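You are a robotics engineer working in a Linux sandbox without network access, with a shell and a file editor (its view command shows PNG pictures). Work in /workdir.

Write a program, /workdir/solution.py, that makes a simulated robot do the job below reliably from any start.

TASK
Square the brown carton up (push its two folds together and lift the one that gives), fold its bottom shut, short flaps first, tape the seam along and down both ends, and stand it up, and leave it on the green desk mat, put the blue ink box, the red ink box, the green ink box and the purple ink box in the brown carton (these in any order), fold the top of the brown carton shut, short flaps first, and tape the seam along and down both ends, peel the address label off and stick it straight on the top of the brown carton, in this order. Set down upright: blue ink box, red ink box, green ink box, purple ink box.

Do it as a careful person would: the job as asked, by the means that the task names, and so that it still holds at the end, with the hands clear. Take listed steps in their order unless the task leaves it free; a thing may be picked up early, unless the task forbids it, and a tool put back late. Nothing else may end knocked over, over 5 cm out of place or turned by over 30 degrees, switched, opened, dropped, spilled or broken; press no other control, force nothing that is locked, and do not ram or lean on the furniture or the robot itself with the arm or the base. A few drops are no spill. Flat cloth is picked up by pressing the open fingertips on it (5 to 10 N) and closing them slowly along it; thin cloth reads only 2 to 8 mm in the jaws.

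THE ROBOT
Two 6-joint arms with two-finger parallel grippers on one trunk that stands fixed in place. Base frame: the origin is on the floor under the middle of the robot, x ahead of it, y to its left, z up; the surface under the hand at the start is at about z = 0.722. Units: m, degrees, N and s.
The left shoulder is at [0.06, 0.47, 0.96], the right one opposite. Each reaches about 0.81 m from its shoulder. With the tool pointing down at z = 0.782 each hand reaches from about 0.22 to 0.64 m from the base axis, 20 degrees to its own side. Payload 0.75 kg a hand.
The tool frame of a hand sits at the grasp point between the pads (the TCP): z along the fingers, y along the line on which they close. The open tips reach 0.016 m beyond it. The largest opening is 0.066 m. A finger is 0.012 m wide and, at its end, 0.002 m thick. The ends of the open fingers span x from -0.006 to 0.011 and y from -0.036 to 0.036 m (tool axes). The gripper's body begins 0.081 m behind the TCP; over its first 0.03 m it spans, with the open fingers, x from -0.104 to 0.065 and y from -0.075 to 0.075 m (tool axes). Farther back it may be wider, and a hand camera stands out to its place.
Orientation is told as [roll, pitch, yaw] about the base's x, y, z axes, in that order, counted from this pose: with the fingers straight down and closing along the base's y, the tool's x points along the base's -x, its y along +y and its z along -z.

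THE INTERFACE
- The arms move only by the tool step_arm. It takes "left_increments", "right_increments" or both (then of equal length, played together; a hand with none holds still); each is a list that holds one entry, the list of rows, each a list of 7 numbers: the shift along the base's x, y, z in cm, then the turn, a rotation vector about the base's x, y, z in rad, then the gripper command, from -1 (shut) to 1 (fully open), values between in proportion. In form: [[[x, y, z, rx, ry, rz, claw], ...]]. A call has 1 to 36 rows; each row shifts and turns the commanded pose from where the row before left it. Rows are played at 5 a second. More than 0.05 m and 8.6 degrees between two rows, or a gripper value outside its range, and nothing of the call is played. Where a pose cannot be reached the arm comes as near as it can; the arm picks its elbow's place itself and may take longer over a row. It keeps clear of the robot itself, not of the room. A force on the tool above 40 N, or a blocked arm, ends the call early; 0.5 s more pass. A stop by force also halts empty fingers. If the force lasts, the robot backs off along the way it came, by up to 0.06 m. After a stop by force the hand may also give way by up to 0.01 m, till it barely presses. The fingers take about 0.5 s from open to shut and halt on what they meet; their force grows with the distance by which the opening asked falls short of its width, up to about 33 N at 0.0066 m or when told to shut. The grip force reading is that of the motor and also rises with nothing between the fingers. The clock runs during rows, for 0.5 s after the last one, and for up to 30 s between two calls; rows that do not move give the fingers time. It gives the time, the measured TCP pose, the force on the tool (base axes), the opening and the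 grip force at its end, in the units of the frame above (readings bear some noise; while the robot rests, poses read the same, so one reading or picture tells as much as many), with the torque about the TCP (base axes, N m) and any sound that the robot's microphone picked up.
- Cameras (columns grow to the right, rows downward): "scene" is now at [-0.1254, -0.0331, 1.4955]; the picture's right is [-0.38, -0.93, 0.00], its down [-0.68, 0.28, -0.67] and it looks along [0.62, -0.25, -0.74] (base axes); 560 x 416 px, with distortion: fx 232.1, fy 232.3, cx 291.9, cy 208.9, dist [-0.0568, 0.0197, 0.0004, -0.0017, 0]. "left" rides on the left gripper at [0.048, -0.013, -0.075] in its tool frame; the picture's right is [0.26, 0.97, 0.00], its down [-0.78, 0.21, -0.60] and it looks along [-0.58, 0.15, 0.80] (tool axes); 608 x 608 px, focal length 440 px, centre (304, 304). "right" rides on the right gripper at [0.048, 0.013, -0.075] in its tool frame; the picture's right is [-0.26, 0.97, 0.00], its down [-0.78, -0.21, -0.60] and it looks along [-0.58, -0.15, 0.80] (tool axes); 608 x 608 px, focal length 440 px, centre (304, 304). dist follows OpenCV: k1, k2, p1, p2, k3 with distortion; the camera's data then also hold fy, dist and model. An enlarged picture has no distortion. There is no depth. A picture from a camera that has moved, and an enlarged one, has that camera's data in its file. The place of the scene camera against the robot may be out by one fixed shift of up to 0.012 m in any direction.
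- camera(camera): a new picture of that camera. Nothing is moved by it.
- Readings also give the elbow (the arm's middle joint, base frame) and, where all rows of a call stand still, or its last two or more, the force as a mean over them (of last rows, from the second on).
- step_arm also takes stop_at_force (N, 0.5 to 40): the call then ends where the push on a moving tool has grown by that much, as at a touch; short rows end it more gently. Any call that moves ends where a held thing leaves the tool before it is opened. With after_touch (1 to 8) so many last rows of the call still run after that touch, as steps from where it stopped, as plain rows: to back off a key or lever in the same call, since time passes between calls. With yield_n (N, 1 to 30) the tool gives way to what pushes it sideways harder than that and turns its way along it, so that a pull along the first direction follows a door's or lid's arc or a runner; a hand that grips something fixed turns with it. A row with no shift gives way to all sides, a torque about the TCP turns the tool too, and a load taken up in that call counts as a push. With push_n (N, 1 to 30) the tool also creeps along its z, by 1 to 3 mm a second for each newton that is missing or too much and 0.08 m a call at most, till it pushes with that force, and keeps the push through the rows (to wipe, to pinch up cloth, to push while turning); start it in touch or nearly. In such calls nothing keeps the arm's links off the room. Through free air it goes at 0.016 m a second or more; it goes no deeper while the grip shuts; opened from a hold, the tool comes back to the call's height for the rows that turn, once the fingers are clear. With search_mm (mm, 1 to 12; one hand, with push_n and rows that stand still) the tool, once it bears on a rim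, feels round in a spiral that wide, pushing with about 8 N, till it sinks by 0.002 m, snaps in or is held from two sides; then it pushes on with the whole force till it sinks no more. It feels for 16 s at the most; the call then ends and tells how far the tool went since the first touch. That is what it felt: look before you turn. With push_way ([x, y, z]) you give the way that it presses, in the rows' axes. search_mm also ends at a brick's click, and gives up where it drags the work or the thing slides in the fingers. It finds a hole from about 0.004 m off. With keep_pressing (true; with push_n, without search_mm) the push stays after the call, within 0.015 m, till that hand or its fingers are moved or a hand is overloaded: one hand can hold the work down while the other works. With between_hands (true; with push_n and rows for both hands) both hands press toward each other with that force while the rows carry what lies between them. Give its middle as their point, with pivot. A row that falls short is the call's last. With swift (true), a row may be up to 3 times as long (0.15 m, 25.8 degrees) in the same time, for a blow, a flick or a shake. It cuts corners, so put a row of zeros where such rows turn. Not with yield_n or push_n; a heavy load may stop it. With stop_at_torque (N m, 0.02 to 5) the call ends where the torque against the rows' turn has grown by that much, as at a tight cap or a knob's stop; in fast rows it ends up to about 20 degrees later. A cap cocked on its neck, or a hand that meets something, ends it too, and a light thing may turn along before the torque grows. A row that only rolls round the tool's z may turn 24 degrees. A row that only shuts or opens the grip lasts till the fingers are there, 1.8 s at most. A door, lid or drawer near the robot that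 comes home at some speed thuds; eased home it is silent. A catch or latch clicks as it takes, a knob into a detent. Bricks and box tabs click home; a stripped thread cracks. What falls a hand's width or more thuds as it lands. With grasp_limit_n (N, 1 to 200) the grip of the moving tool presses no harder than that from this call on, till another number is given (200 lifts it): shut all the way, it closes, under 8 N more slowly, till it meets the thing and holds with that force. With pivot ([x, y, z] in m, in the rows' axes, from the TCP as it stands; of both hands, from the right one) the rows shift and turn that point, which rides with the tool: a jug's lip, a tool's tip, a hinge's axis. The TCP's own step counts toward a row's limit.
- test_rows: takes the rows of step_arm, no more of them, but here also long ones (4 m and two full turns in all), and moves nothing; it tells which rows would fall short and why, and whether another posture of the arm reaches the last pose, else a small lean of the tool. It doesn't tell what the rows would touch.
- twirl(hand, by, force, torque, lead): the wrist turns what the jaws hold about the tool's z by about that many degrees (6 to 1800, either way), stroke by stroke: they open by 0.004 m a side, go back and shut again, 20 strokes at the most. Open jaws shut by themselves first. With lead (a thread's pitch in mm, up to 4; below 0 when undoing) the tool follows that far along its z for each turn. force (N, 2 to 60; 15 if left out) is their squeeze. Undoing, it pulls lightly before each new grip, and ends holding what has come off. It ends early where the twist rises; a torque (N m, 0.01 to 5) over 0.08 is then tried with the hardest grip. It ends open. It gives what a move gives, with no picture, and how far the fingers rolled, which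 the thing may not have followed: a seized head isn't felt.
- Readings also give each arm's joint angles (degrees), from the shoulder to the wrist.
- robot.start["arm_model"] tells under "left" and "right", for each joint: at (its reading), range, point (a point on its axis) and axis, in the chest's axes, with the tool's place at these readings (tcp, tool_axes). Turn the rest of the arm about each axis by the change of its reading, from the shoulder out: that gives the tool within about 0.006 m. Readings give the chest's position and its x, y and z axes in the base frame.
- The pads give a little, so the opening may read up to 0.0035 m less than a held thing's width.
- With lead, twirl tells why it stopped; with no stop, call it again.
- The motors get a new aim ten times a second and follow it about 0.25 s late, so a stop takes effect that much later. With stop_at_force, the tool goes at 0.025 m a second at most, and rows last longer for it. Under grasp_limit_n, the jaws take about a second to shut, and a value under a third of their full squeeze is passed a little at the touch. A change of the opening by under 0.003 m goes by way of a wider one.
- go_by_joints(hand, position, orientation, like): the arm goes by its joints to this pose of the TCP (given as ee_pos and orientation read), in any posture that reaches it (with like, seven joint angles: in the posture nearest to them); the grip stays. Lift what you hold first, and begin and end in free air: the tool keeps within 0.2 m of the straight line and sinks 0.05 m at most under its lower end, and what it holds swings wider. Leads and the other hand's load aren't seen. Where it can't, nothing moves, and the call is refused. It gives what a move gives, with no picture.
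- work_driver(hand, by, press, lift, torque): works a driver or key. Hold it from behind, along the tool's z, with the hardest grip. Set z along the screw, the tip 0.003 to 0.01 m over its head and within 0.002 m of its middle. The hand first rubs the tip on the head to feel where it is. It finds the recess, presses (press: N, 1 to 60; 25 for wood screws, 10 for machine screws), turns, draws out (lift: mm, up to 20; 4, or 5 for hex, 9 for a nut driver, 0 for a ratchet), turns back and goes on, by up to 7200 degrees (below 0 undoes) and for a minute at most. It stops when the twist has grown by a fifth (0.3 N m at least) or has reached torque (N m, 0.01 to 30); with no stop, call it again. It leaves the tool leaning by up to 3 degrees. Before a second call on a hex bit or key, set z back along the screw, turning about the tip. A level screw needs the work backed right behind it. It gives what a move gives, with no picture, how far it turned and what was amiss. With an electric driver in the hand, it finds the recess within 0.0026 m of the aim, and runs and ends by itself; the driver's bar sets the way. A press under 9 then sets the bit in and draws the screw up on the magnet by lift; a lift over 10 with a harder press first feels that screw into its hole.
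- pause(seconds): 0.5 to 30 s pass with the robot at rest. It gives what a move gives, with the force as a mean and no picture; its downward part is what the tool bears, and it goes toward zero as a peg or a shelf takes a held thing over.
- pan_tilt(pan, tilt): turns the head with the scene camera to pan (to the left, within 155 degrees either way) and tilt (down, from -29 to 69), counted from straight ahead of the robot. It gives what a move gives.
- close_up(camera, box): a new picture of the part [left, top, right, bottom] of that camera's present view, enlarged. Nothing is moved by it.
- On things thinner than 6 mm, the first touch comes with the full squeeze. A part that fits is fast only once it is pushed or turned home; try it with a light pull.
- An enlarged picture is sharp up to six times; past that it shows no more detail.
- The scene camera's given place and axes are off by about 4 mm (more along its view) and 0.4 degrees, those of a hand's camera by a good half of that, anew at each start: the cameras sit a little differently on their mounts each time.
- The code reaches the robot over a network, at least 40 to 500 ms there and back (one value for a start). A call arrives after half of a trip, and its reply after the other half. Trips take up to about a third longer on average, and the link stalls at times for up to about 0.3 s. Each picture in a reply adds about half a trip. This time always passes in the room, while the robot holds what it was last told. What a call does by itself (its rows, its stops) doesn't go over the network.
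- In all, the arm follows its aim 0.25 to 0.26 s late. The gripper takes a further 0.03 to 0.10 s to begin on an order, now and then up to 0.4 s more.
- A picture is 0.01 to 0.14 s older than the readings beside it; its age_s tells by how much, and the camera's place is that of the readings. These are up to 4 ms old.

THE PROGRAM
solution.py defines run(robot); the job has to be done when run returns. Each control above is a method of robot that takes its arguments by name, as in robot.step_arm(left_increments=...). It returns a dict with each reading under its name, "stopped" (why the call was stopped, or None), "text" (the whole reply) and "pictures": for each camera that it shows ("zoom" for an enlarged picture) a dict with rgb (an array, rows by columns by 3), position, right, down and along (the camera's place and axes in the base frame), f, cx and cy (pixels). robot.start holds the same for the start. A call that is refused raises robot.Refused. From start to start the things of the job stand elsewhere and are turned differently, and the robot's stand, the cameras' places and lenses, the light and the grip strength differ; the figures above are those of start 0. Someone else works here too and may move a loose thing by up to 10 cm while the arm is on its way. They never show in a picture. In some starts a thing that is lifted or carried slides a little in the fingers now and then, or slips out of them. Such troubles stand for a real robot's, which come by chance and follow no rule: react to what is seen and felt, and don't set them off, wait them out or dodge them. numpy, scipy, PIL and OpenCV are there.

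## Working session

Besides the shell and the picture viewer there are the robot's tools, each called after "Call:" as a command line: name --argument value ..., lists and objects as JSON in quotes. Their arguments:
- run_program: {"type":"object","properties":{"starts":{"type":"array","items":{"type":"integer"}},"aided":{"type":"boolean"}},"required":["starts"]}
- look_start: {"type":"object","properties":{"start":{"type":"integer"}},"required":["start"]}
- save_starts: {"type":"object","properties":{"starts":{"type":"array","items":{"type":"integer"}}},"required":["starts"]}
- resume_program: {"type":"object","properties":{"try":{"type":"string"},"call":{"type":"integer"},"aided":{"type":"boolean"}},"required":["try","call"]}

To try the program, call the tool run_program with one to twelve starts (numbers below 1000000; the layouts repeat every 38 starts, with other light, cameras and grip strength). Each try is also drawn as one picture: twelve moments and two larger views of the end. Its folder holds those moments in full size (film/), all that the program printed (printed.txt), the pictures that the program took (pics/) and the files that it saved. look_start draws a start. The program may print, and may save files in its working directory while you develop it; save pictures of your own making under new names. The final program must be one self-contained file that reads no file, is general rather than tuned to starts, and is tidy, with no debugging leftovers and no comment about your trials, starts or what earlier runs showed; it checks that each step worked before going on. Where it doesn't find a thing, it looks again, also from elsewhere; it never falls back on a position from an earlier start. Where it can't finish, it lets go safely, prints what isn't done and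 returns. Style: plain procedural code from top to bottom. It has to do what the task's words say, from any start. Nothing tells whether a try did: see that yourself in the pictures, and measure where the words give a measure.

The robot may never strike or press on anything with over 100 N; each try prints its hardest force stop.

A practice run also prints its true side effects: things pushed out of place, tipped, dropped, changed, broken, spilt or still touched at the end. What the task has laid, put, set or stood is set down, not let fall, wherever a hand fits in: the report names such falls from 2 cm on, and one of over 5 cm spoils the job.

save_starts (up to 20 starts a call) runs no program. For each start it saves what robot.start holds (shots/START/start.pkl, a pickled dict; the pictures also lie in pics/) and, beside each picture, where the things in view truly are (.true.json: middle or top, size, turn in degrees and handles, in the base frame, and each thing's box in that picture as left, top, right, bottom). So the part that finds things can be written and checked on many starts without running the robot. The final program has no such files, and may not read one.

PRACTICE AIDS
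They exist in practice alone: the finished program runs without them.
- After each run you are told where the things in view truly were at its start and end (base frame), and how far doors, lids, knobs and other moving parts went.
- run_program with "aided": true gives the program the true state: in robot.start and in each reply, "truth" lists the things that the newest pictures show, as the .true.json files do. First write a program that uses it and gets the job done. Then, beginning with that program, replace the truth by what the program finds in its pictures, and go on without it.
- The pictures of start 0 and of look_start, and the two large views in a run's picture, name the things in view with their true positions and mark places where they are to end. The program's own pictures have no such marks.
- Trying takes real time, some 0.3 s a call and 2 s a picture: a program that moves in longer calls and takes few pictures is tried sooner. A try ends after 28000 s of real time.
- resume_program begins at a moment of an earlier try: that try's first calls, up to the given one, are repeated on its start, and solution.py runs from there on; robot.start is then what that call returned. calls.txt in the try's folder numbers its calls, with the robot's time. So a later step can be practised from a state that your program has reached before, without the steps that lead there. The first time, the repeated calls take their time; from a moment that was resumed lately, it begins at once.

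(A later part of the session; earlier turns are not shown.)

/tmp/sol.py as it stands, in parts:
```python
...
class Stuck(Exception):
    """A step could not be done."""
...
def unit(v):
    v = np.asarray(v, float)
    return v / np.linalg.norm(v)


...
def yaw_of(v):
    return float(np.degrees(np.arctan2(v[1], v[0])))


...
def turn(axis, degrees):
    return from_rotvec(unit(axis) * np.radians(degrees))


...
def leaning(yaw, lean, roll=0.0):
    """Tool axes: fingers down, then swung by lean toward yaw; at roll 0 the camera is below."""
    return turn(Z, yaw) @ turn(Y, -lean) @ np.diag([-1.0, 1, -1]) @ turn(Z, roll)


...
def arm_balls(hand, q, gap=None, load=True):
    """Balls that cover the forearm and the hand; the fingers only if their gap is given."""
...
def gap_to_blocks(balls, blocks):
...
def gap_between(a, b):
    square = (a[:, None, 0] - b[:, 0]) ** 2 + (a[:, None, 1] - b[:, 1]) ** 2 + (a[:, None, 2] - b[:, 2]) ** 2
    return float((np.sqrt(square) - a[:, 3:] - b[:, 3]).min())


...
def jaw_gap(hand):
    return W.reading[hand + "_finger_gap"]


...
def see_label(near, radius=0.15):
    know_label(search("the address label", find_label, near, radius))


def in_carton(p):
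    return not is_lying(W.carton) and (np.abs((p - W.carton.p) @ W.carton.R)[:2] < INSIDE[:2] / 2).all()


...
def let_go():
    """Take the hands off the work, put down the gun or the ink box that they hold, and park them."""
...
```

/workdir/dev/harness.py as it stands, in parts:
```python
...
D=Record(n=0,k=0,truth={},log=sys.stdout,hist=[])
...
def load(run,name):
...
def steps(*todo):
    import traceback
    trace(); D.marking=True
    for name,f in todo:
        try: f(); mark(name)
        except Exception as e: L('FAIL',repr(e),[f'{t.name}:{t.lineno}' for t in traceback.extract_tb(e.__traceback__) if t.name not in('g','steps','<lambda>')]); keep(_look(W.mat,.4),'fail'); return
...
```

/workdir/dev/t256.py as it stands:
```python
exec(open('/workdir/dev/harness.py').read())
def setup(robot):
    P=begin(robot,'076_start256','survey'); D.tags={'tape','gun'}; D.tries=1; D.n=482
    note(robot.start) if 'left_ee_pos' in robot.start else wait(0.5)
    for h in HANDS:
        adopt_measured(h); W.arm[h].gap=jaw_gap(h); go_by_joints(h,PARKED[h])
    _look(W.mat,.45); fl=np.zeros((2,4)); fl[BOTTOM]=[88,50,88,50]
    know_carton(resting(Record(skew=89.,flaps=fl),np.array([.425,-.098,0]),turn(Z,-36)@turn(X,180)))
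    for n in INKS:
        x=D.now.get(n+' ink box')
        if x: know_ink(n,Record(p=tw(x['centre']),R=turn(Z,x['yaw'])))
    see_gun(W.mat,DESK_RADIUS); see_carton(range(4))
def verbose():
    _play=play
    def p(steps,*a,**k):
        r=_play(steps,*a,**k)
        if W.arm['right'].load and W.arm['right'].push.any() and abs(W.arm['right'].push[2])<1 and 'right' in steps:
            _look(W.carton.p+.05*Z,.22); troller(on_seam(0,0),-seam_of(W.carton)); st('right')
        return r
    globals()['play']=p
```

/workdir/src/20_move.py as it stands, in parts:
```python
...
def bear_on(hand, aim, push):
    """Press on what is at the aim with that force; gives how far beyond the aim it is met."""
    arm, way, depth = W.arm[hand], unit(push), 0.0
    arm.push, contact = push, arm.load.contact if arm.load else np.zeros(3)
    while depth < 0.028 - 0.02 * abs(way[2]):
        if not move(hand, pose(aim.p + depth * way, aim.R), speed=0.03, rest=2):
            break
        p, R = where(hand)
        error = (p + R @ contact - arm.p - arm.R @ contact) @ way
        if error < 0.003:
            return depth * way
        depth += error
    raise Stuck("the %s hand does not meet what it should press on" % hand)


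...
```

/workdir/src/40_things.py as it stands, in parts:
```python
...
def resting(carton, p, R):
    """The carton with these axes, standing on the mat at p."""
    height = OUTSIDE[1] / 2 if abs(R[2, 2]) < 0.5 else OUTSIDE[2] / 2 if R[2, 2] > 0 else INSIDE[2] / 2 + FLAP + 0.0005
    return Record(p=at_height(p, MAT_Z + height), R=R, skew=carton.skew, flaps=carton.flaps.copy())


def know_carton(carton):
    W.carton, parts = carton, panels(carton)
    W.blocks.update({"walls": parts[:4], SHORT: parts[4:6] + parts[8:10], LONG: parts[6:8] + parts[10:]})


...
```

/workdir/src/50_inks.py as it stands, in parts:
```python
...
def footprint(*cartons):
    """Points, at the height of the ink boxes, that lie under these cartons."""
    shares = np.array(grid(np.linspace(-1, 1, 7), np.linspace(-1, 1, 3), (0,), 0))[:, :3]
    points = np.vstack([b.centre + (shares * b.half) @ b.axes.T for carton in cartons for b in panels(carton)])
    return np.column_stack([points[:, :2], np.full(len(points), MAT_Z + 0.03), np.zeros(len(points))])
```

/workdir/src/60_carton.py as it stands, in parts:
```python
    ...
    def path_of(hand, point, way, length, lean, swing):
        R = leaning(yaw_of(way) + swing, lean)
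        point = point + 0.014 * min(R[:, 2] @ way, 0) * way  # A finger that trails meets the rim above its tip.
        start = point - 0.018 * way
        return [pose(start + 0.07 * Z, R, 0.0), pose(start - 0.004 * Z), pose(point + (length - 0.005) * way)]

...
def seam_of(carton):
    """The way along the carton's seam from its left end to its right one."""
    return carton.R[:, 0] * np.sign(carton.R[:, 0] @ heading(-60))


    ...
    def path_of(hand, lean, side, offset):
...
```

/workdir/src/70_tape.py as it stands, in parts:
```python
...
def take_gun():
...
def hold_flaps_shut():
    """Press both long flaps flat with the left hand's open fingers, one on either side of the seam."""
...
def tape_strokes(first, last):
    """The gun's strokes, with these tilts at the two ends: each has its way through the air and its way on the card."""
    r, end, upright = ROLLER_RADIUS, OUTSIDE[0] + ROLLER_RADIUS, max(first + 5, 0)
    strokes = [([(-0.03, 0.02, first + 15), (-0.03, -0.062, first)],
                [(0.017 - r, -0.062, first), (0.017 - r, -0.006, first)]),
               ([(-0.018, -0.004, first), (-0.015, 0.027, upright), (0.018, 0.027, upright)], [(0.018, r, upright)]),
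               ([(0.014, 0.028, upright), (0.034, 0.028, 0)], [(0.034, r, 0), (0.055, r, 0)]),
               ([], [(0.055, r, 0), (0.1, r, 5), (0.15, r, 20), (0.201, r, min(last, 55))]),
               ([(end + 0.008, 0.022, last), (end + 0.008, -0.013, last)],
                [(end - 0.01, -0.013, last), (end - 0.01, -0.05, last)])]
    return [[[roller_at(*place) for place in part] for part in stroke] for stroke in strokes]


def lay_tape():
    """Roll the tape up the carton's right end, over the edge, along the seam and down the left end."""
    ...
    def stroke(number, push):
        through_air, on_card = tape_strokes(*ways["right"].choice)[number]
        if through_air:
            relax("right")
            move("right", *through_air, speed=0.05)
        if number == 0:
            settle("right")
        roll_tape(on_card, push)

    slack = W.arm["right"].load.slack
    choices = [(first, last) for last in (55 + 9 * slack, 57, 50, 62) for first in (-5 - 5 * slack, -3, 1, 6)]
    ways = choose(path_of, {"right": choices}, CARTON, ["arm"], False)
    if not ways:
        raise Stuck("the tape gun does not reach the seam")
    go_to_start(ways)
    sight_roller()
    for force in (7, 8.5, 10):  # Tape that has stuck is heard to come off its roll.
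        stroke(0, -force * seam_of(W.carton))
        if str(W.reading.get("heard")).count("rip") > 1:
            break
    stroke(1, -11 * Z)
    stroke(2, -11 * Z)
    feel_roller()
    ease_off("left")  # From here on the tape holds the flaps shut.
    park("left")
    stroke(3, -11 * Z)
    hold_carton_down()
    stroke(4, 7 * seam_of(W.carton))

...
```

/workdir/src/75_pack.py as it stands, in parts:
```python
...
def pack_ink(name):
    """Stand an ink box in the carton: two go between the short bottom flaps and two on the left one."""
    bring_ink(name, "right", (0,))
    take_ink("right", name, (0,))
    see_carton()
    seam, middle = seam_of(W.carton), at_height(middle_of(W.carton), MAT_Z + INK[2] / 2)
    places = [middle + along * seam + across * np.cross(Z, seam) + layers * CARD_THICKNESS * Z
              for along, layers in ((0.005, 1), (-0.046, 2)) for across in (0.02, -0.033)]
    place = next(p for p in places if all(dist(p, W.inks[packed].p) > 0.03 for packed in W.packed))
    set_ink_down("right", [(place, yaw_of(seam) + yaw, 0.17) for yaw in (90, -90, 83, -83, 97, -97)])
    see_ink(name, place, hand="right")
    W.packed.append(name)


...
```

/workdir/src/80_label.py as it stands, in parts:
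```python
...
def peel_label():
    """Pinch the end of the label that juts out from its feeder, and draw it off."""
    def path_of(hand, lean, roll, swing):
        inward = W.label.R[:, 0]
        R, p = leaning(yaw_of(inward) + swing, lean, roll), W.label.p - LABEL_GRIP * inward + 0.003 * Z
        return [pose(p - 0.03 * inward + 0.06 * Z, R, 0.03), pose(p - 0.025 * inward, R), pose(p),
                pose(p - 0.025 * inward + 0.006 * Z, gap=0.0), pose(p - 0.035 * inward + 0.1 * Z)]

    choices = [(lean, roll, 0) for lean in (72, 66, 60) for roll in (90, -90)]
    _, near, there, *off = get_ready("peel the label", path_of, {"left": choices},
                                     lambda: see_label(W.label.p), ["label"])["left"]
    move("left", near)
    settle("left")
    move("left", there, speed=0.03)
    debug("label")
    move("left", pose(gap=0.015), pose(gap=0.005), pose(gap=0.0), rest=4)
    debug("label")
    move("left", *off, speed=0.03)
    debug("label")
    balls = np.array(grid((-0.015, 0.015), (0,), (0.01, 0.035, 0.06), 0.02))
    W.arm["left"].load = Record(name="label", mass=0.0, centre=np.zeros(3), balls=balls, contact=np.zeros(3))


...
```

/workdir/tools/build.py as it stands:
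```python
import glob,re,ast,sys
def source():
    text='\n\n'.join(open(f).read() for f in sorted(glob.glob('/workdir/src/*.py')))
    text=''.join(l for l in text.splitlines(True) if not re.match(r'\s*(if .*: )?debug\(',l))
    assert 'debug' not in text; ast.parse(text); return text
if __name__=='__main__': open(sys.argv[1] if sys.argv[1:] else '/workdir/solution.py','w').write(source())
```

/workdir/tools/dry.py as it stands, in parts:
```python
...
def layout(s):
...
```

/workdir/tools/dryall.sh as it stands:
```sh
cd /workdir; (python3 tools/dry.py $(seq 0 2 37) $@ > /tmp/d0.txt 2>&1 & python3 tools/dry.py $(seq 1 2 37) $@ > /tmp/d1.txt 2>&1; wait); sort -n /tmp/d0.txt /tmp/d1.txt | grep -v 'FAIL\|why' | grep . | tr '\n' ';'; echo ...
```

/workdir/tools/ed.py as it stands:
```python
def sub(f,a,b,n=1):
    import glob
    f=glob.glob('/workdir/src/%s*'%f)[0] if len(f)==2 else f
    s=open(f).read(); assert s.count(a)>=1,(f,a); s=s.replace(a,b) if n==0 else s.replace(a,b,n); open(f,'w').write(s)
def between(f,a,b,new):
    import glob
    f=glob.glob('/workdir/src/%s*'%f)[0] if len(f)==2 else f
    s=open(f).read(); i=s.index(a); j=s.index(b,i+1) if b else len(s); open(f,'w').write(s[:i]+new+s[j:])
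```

```bash
cd /workdir; cut -c1-150 runs/080_start256/log.txt
```

```text
487 choose hold_flaps_shut l(0,50,0) r1.00 0s
489 carton 426 -95 -34 err 0 0 -1 y1.0 t0 skew 88/90 flaps 89 47 87 49 / 87 48 87 53 (- -1 0 3) q 82 2 0 x1
491 bear 0 0 0
== mark hold call 492 t 899.4
492 choose path_to_gun r(12,0) r1.00 0s
494 red tape gun 475 -420 749 err 1 -1 0 y-1 tilt0
== mark gun call 501 t 918.2
501 choose run r(-5,55) r1.00 0s
504 orange aside -1 q 0.76
#### grip 18.5
  !! 509 step_arm heard: rip
  !! 510 step_arm heard: rip
## roll 3 rips 2
   roller -9 5 -5 tilt 10 grip -48 -20 -21 b47 tw8 gap 23.9/21N
  !! 512 step_arm heard: snap
  !! 521 step_arm heard: rip
## roll 9 rips 1
   roller -10 8 -9 tilt 15 grip -51 -19 -22 b47 tw8 gap 23.6/20N
  !! 523 step_arm heard: snap
  !! 529 step_arm heard: rip, rip
## ramp 0 rips 2
   roller -10 5 -12 tilt 8 grip -55 -21 -24 b45 tw9 gap 24.3/20N
  !! 531 step_arm heard: snap
  !! 537 step_arm heard: rip
  !! 539 step_arm heard: rip
## dab 0 rips 2
   roller -8 -2 -28 tilt 5 grip -59 -19 -26 b51 tw6 gap 22.6/20N
  !! 541 step_arm heard: snap
  !! 546 step_arm heard: rip
  !! 547 step_arm heard: rip
## down 0 rips 2
   roller -9 -1 -72 tilt 6 grip -62 -21 -27 b50 tw8 gap 23.6/21N
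  !! 550 step_arm heard: snap
('side', 0) a place is out of reach
#### grip 16.5
  !! 557 step_arm heard: rip
## roll 3 rips 1
   roller -8 3 -27 tilt 8 grip -65 -20 -28 b49 tw6 gap 22.4/20N
  !! 559 step_arm heard: snap
## ramp 0 rips 0
   roller -10 2 -22 tilt 8 grip -69 -22 -29 b47 tw8 gap 23.4/20N
## dab 0 rips 0
   roller -6 11 -36 tilt 5 grip -71 -22 -30 b48 tw5 gap 21.7/19N
## down 0 rips 0
   roller -7 13 -79 tilt 5 grip -75 -22 -32 b47 tw6 gap 21.5/18N
#### grip 14.5
== mark t call 591 t 1044.1
```

```bash
cd /workdir; python3 - <<'E'
import sys; sys.path.insert(0,'tools')
from ed import *
between('70','''    r, end, upright = ROLLER_RADIUS''','''               ([], [(0.055''','''    r, end = ROLLER_RADIUS, OUTSIDE[0] + ROLLER_RADIUS
    strokes = [([(-0.03, 0.02, first + 12), (-0.03, -0.062, first)],
                [(0.017 - r, -0.062, first), (0.017 - r, -0.006, first)]),
               ([(-0.018, -0.004, first), (-0.015, 0.027, upright), (0.018, 0.027, upright)], [(0.018, r, upright)]),
               ([(0.014, 0.028, upright), (0.034, 0.028, 0)], [(0.034, r, 0), (0.055, r, 0)]),
''')
sub('70','''    r, end = ROLLER_RADIUS, OUTSIDE[0] + ROLLER_RADIUS
''','''    r, end, upright = ROLLER_RADIUS, OUTSIDE[0] + ROLLER_RADIUS, max(2 * first, 0)
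''')
sub('70','''    slack = W.arm["right"].load.slack
    choices = [(first, last) for last in (55 + 9 * slack, 57, 50, 62) for first in (-5 - 5 * slack, -3, 1, 6)]''',
'''    slack = W.arm["right"].load.slack  # Tilted farther forward, the gun pries less at the jaws.
    choices = [(first, last) for last in (55 + 8 * slack, 57, 50, 62) for first in (-4 + 4 * slack, 1, 3, 6)]''')
sub('70','''    for force in (7, 8.5, 10):  # Tape that has stuck is heard to come off its roll.
        stroke(0, -force * seam_of(W.carton))
        if str(W.reading.get("heard")).count("rip") > 1:
            break
''','''    stroke(0, -7 * seam_of(W.carton))
    if "rip" not in str(W.reading.get("heard")):  # Tape that has stuck is heard to come off its roll.
        stroke(0, -8.5 * seam_of(W.carton))
''')
sub('20','''    """Press on what is at the aim with that force; gives how far beyond the aim it is met."""
    arm, way, depth = W.arm[hand], unit(push), 0.0
''','''    """Press on what is at the aim with that force, or till a held tool pries the jaws; gives how far beyond the aim."""
    arm, way, depth, gap = W.arm[hand], unit(push), 0.0, jaw_gap(hand)
''')
sub('20','''        if error < 0.003:
            return depth * way''','''        if error < 0.003 or arm.load and jaw_gap(hand) > gap + 0.002:
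            return depth * way''')
E
cat > solution.py <<'E'
exec(open('/workdir/dev/t256.py').read())
def run(robot):
    setup(robot); verbose(); D.tags=set()
    steps(('tape',tape_seam))
E
python3 - <<'E'
import glob,re,collections
c=collections.Counter(); g=[]
for f in glob.glob('/workdir/runs/07[012]_*/log.txt'):
    t=open(f).read()
    for m in re.finditer(r'orange aside.*?\n(.*?)   roller -.*?\n(.*?)   roller',t,re.S):
        c[(m[1].count(' rip'),m[2].count(' rip'))]+=1
print(c)
E
grep -n "^def look" -A22 src/30_see.py | grep -n note
```

```text
Counter({(0, 2): 20, (1, 2): 14, (2, 2): 2, (4, 2): 1, (0, 1): 1})
```

Call:
resume_program --try "075_start256" --call 482 --aided true

```text
start 256: the program ran to its end; ended at 1044 s after 74 calls; force stops 0; side effects: none; picture: runs/081_start256/film.png
truly, at the start (base frame, m): brown carton middle [0.449, -0.015, 0.724], turned -97.0 degrees; green desk mat top [0.42, -0.09, 0.722], turned -90.0 degrees; blue ink box middle [0.296, 0.148, 0.751], turned -164.0 degrees; brown carton inside top [0.399, -0.009, 0.795], turned -97.0 degrees; red ink box middle [0.299, 0.253, 0.751], turned -2.0 degrees; green ink box middle [0.468, 0.159, 0.751], turned -91.0 degrees; purple ink box middle [0.402, 0.25, 0.751], turned -151.0 degrees; address label middle [0.531, 0.234, 0.795], turned -86.0 degrees; brown carton front bottom flap middle [0.358, -0.004, 0.724], turned to 0.0 degrees (shut 90.0, open 0.0); brown carton left bottom flap middle [0.365, 0.025, 0.73], turned to 0.0 degrees (shut 90.0, open 0.0); brown carton back bottom flap middle [0.342, -0.143, 0.733], turned to 0.0 degrees (shut 90.0, open 0.0); brown carton left wall middle [0.452, 0.015, 0.73], turned to 2.0 degrees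 (shut 90.0, open 0.0); brown carton back wall middle [0.433, -0.154, 0.733], turned to 178.0 degrees (shut 90.0, open 0.0); label feeder middle [0.572, 0.237, 0.757], turned -86.0 degrees; brown carton left top flap middle [0.539, 0.005, 0.73], turned to 0.0 degrees (shut 90.0, open 0.0); brown carton front top flap middle [0.539, -0.025, 0.724], turned to 0.0 degrees (shut 90.0, open 0.0)
truly, at the end (base frame, m): brown carton middle [0.384, -0.155, 0.848], turned -36.0 degrees; blue ink box middle [0.451, 0.284, 0.751], turned 179.0 degrees; brown carton inside top [0.426, -0.097, 0.898], turned -36.0 degrees; red ink box middle [0.304, 0.28, 0.751], turned -27.0 degrees; green ink box middle [0.268, 0.242, 0.751], turned -78.0 degrees; purple ink box middle [0.353, 0.286, 0.751], turned 178.0 degrees; address label middle [0.534, 0.249, 0.795], turned -92.0 degrees; brown carton right bottom flap middle [0.48, -0.135, 0.9], turned to 90.5 degrees (shut 90.0, open 0.0); brown carton right wall middle [0.509, -0.156, 0.848], turned to 89.6 degrees (shut 90.0, open 0.0); brown carton front bottom flap middle [0.405, -0.126, 0.904], turned to 90.3 degrees (shut 90.0, open 0.0); brown carton back bottom flap middle [0.448, -0.067, 0.904], turned to 90.4 degrees (shut 90.0, open 0.0); brown carton right top flap middle [0.509, -0.156, 0.761], turned to 0.1 degrees (shut 90.0, open 0.0); brown carton back wall middle [0.469, -0.038, 0.848], turned to 90.4 degrees (shut 90.0, open 0.0); brown carton left bottom flap middle [0.373, -0.058, 0.9], turned to 90.5 degrees (shut 90.0, open 0.0); red tape gun middle [0.481, -0.422, 0.749], turned 16.0 degrees; brown carton front top flap middle [0.384, -0.155, 0.757], turned to -0.1 degrees (shut 90.0, open 0.0)
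truly, parts that move: brown carton front bottom flap turns from 90 (shut) to 0 (open) degrees: 0 at the start, 0 to 90.3 on the way, 90.3 at the end; brown carton left bottom flap turns from 90 (shut) to 0 (open) degrees: 0 at the start, 0 to 90.5 on the way, 90.5 at the end; brown carton back bottom flap turns from 90 (shut) to 0 (open) degrees: 0 at the start, 0 to 90.4 on the way, 90.4 at the end; brown carton left wall turns from 90 (shut) to 0 (open) degrees: 2 at the start, 2 to 89.6 on the way, 89.6 at the end; brown carton back wall turns from 90 (shut) to 0 (open) degrees: 178 at the start, 90.4 to 178 on the way, 90.4 at the end; brown carton left top flap turns from 90 (shut) to 0 (open) degrees: 0 at the start, 0 to 0.2 on the way, 0.2 at the end; brown carton front top flap turns from 90 (shut) to 0 (open) degrees: 0 at the start, -1.4 to 0 on the way, -0.1 at the end; brown carton right bottom flap turns from 90 (shut) to 0 (open) degrees: 87.3 at the start, 87.3 to 90.5 on the way, 90.5 at the end
```

```bash
cd /workdir; (bash tools/dryall.sh upto=tape > /tmp/dall.txt 2>&1 &); cut -c1-150 runs/081_start256/log.txt
```

```text
487 choose hold_flaps_shut l(0,50,0) r1.00 0s
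489 carton 427 -96 -34 err 1 0 -1 y1.5 t0 skew 88/90 flaps 89 47 88 49 / 87 48 87 53 (- -1 0 3) q 82 1 1 x1
495 bear 0 0 0
495 choose path_to_gun r(12,0) r1.00 0s
497 red tape gun 475 -420 749 err 1 0 0 y-1 tilt0
506 choose lay_tape r(0.267,63.5) r1.00 0s
509 orange aside -7 q 0.72
   roller -8 -1 -59 tilt 5 grip -43 -17 -19 b50 tw6 gap 23.4/20N
516  r p 545 -156 1032 e -1 1 2 | 1 1 -1 F 17 2 -4 g 23.4 P -6 4 0
   roller -8 -1 -60 tilt 5 grip -42 -18 -19 b50 tw6 gap 23.4/20N
518  r p 544 -156 1031 e 2 -2 1 | 1 1 -1 F 18 2 -4 g 23.4 P -6 4 0
518 bear -4 3 0
  !! 519 step_arm heard: rip, rip
   roller -8 2 0 tilt 6 grip -42 -19 -19 b49 tw7 gap 23.9/20N
520  r p 539 -153 1090 e -3 0 4 | 1 1 -1 F 1 -6 -8 g 23.9 P -6 4 0
  !! 522 step_arm heard: rip
522 bear 0 0 0
  !! 524 step_arm heard: rip
524 bear 0 0 0
  !! 525 step_arm heard: rip
529 bear 0 0 0
  !! 530 step_arm heard: rip, rip, rip
  !! 531 step_arm heard: rip, rip, rip
531 choose hold_carton_down l(0.015,0.11,70,58) r1.00 0s
534 bear 0 0 0
  !! 536 step_arm heard: rip
   roller 226 1 -33 tilt 54 grip -48 -14 -24 b43 tw-10 gap 24.7/20N
537  r p 243 74 1011 e 6 -2 7 | 0 -1 0 F -5 17 -6 g 24.7 P 6 -4 0
537 bear 0 0 0
  !! 538 step_arm heard: rip
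   roller 228 1 -75 tilt 53 grip -48 -14 -23 b42 tw-11 gap 24.9/20N
539  r p 243 74 971 e 6 -2 4 | 0 -1 0 F -5 5 -2 g 24.9 P 6 -4 0
544 choose put_gun_back r(12,0) r1.00 0s
  !! 545 step_arm heard: snap
550 red tape gun 484 -421 749 err 0 0 0 y-1 tilt0
550 choose is_taped r(25,10,0) r1.00 0s
553 carton 426 -95 -34 err -1 0 -1 y0.9 t0 skew 88/90 flaps 90 86 90 90 / 90 90 90 90 (- 0 - -) q 76 2 1 x1
555 orange 29 22
555 orange 63 61 63 64 64 63 62 61 60 59 59 59 57 58
555 orange 50 56
== mark tape call 556 t 1043.9
```

```bash
cd /workdir; python3 - <<'E'
import sys; sys.path.insert(0,'tools')
from ed import *
sub('80','''    choices = [(lean, roll, 0) for lean in (72, 66, 60) for roll in (90, -90)]
''','''    see_label(W.label.p)
    choices = [(lean, roll) for lean in (72, 66, 60) for roll in (90, -90)]
''')
sub('80','''    def path_of(hand, lean, roll, swing):
        inward = W.label.R[:, 0]
        R, p = leaning(yaw_of(inward) + swing, lean, roll)''','''    def path_of(hand, lean, roll):
        inward = W.label.R[:, 0]
        R, p = leaning(yaw_of(inward), lean, roll)''')
sub('75','''    W.packed.append(name)
''','''    if not in_carton(W.inks[name].p):
        raise Stuck("the %s ink box is not in the carton" % name)
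    W.packed.append(name)
''')
E
for d in runs/075_*; do echo $d $(ls -l --time-style=+%H:%M $d/pics | awk 'NR>1{print $6}' | sort | sed -n '1p;$p') $(tail -1 $d/calls.txt); done; cat /tmp/d0.txt /tmp/d1.txt | cut -c1-150
cat > /tmp/p3.py <<'E'
import sys; sys.path.insert(0,'/workdir/tools')
from dry import *
seen=set()
for s in range(38):
    D.log=io.StringIO(); T=[x for f in glob.glob(f'/workdir/shots/{s}/pics/*.true.json') for x in (lambda t:t if isinstance(t,list) else t['things'])(json.load(open(f))) if x['name']=='green desk mat'][0]
    k=tuple(np.round(T['top'][:2],2))
    if k in seen or not(k[0] in(.37,.52) and k[1] in(-.09,-.24)): continue
    seen.add(k); layout(s)
    for n in INKS: del W.inks[n],W.blocks[n]
    for g in (20,33):
        D.log=io.StringIO(); W.reading['right_grip_force']=g
        know_carton(resting(Record(skew=90.,flaps=np.full((2,4),90.)),W.spot,turn(Z,-34)))
        try:
            H.hold_flaps_shut(); H.take_gun(); H.lay_tape(); gap=gap_between(*[arm_balls(h,W.arm[h].q,W.arm[h].gap) for h in HANDS]); H.let_go()
        except Stuck as e: gap=0; print(e)
        print(k,g,round(1000*gap),[l.split(' ',2)[2] for l in D.log.getvalue().split('\n') if 'lay_tape' in l or 'hold_carton' in l],flush=True)
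E
timeout 100 python3 /tmp/p3.py
```

```text
runs/075_start253 00:00 00:00 1054 2385.3 s close_up
runs/075_start254 00:00 00:00 930 1934.4 s close_up
runs/075_start255 00:00 00:00 1012 2162.0 s close_up
runs/075_start256 00:00 00:00 1607 3412.2 s step_arm
runs/075_start257 00:00 00:00 1063 2299.6 s step_arm
runs/075_start258 00:00 00:00 91 178.2 s step_arm
runs/075_start259 00:00 00:00 1092 2297.5 s step_arm
runs/075_start260 00:00 00:00 1020 2364.3 s close_up
runs/075_start261 00:00 00:00 942 1901.0 s close_up
runs/075_start262 00:00 00:00 1127 2273.1 s step_arm
runs/075_start263 00:00 00:00 957 2093.6 s close_up
runs/075_start264 00:00 00:00 218 377.0 s close_up
1 496 2 365
(0.52, -0.24) 20 29 ['lay_tape r(0.667,64.3) r1.00 0s', 'hold_carton_down l(0.045,0.11,60,58) r1.00 0s']
(0.52, -0.24) 33 32 ['lay_tape r(-4,55) r1.00 0s', 'hold_carton_down l(0.045,0.11,60,58) r1.00 0s']
(0.52, -0.09) 20 29 ['lay_tape r(0.667,64.3) r1.00 0s', 'hold_carton_down l(0.045,0.11,60,58) r1.00 0s']
(0.52, -0.09) 33 32 ['lay_tape r(-4,55) r1.00 0s', 'hold_carton_down l(0.045,0.11,60,58) r1.00 0s']
```

```bash
cd /workdir; pkill -f tools/dry; cat > /tmp/p4.py <<'E'
import sys; sys.path.insert(0,'/workdir/tools')
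from dry import *
for s in range(int(sys.argv[1][1:]),38,2):
    D.log=io.StringIO(); layout(s)
    a=np.array([[*W.spot,.17]]); b=np.array([[*(W.spot+.06*X),.17]])
    if any(gap_to_blocks(b,W.blocks[n])<0<gap_to_blocks(a,W.blocks[n]) and gap_to_blocks(footprint(W.carton),W.blocks[n])>.025 for n in INKS): print(s)
E
A=$(python3 /tmp/p4.py a0 & python3 /tmp/p4.py a1; wait); echo $A
python3 tools/build.py; python3 -m pyflakes solution.py 2>&1 | head; awk 'length>125' solution.py | head; rm -rf /tmp/src_082; cp -r src /tmp/src_082
echo $A | tr ' ' '\n' | timeout 200 xargs -P2 -n1 python3 tools/dry.py | cut -c1-200
```

```text
36 5
python3.13: No module named pyflakes
5 1586 square88 long252 tape165 stand186 spread113 pack287 long2220 tape2167 label106 slide1 end1
36 1712 square220 long225 tape159 stand146 spread341 pack119 long2223 tape2170 label107 slide1 end1
```

```bash
cd /workdir; head -20 solution.py; grep -c "" solution.py; grep -n "debug\|open(" solution.py | head; python3 -c "import ast;ast.parse(open('solution.py').read())"; ls runs | tail -3
```

```text
"""Set up a flat carton, tape its bottom, pack four ink boxes, tape its top and label it."""
from contextlib import suppress
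from functools import partial
from itertools import groupby, islice, product
from types import SimpleNamespace as Record

import cv2
import numpy as np
from scipy import ndimage
from scipy.spatial.transform import Rotation

HANDS = ("left", "right")
X, Y, Z = np.eye(3)
MAT_Z, TABLE_Z = 0.722, 0.720
MAT_SIZE = np.array([0.30, 0.40])

# All that is known at the moment: the robot, its newest readings, both arms and the things.
W = Record()


2533
1730:def squeeze_open(higher):
1795:        squeeze_open(higher)
079_start256
080_start256
081_start256
```

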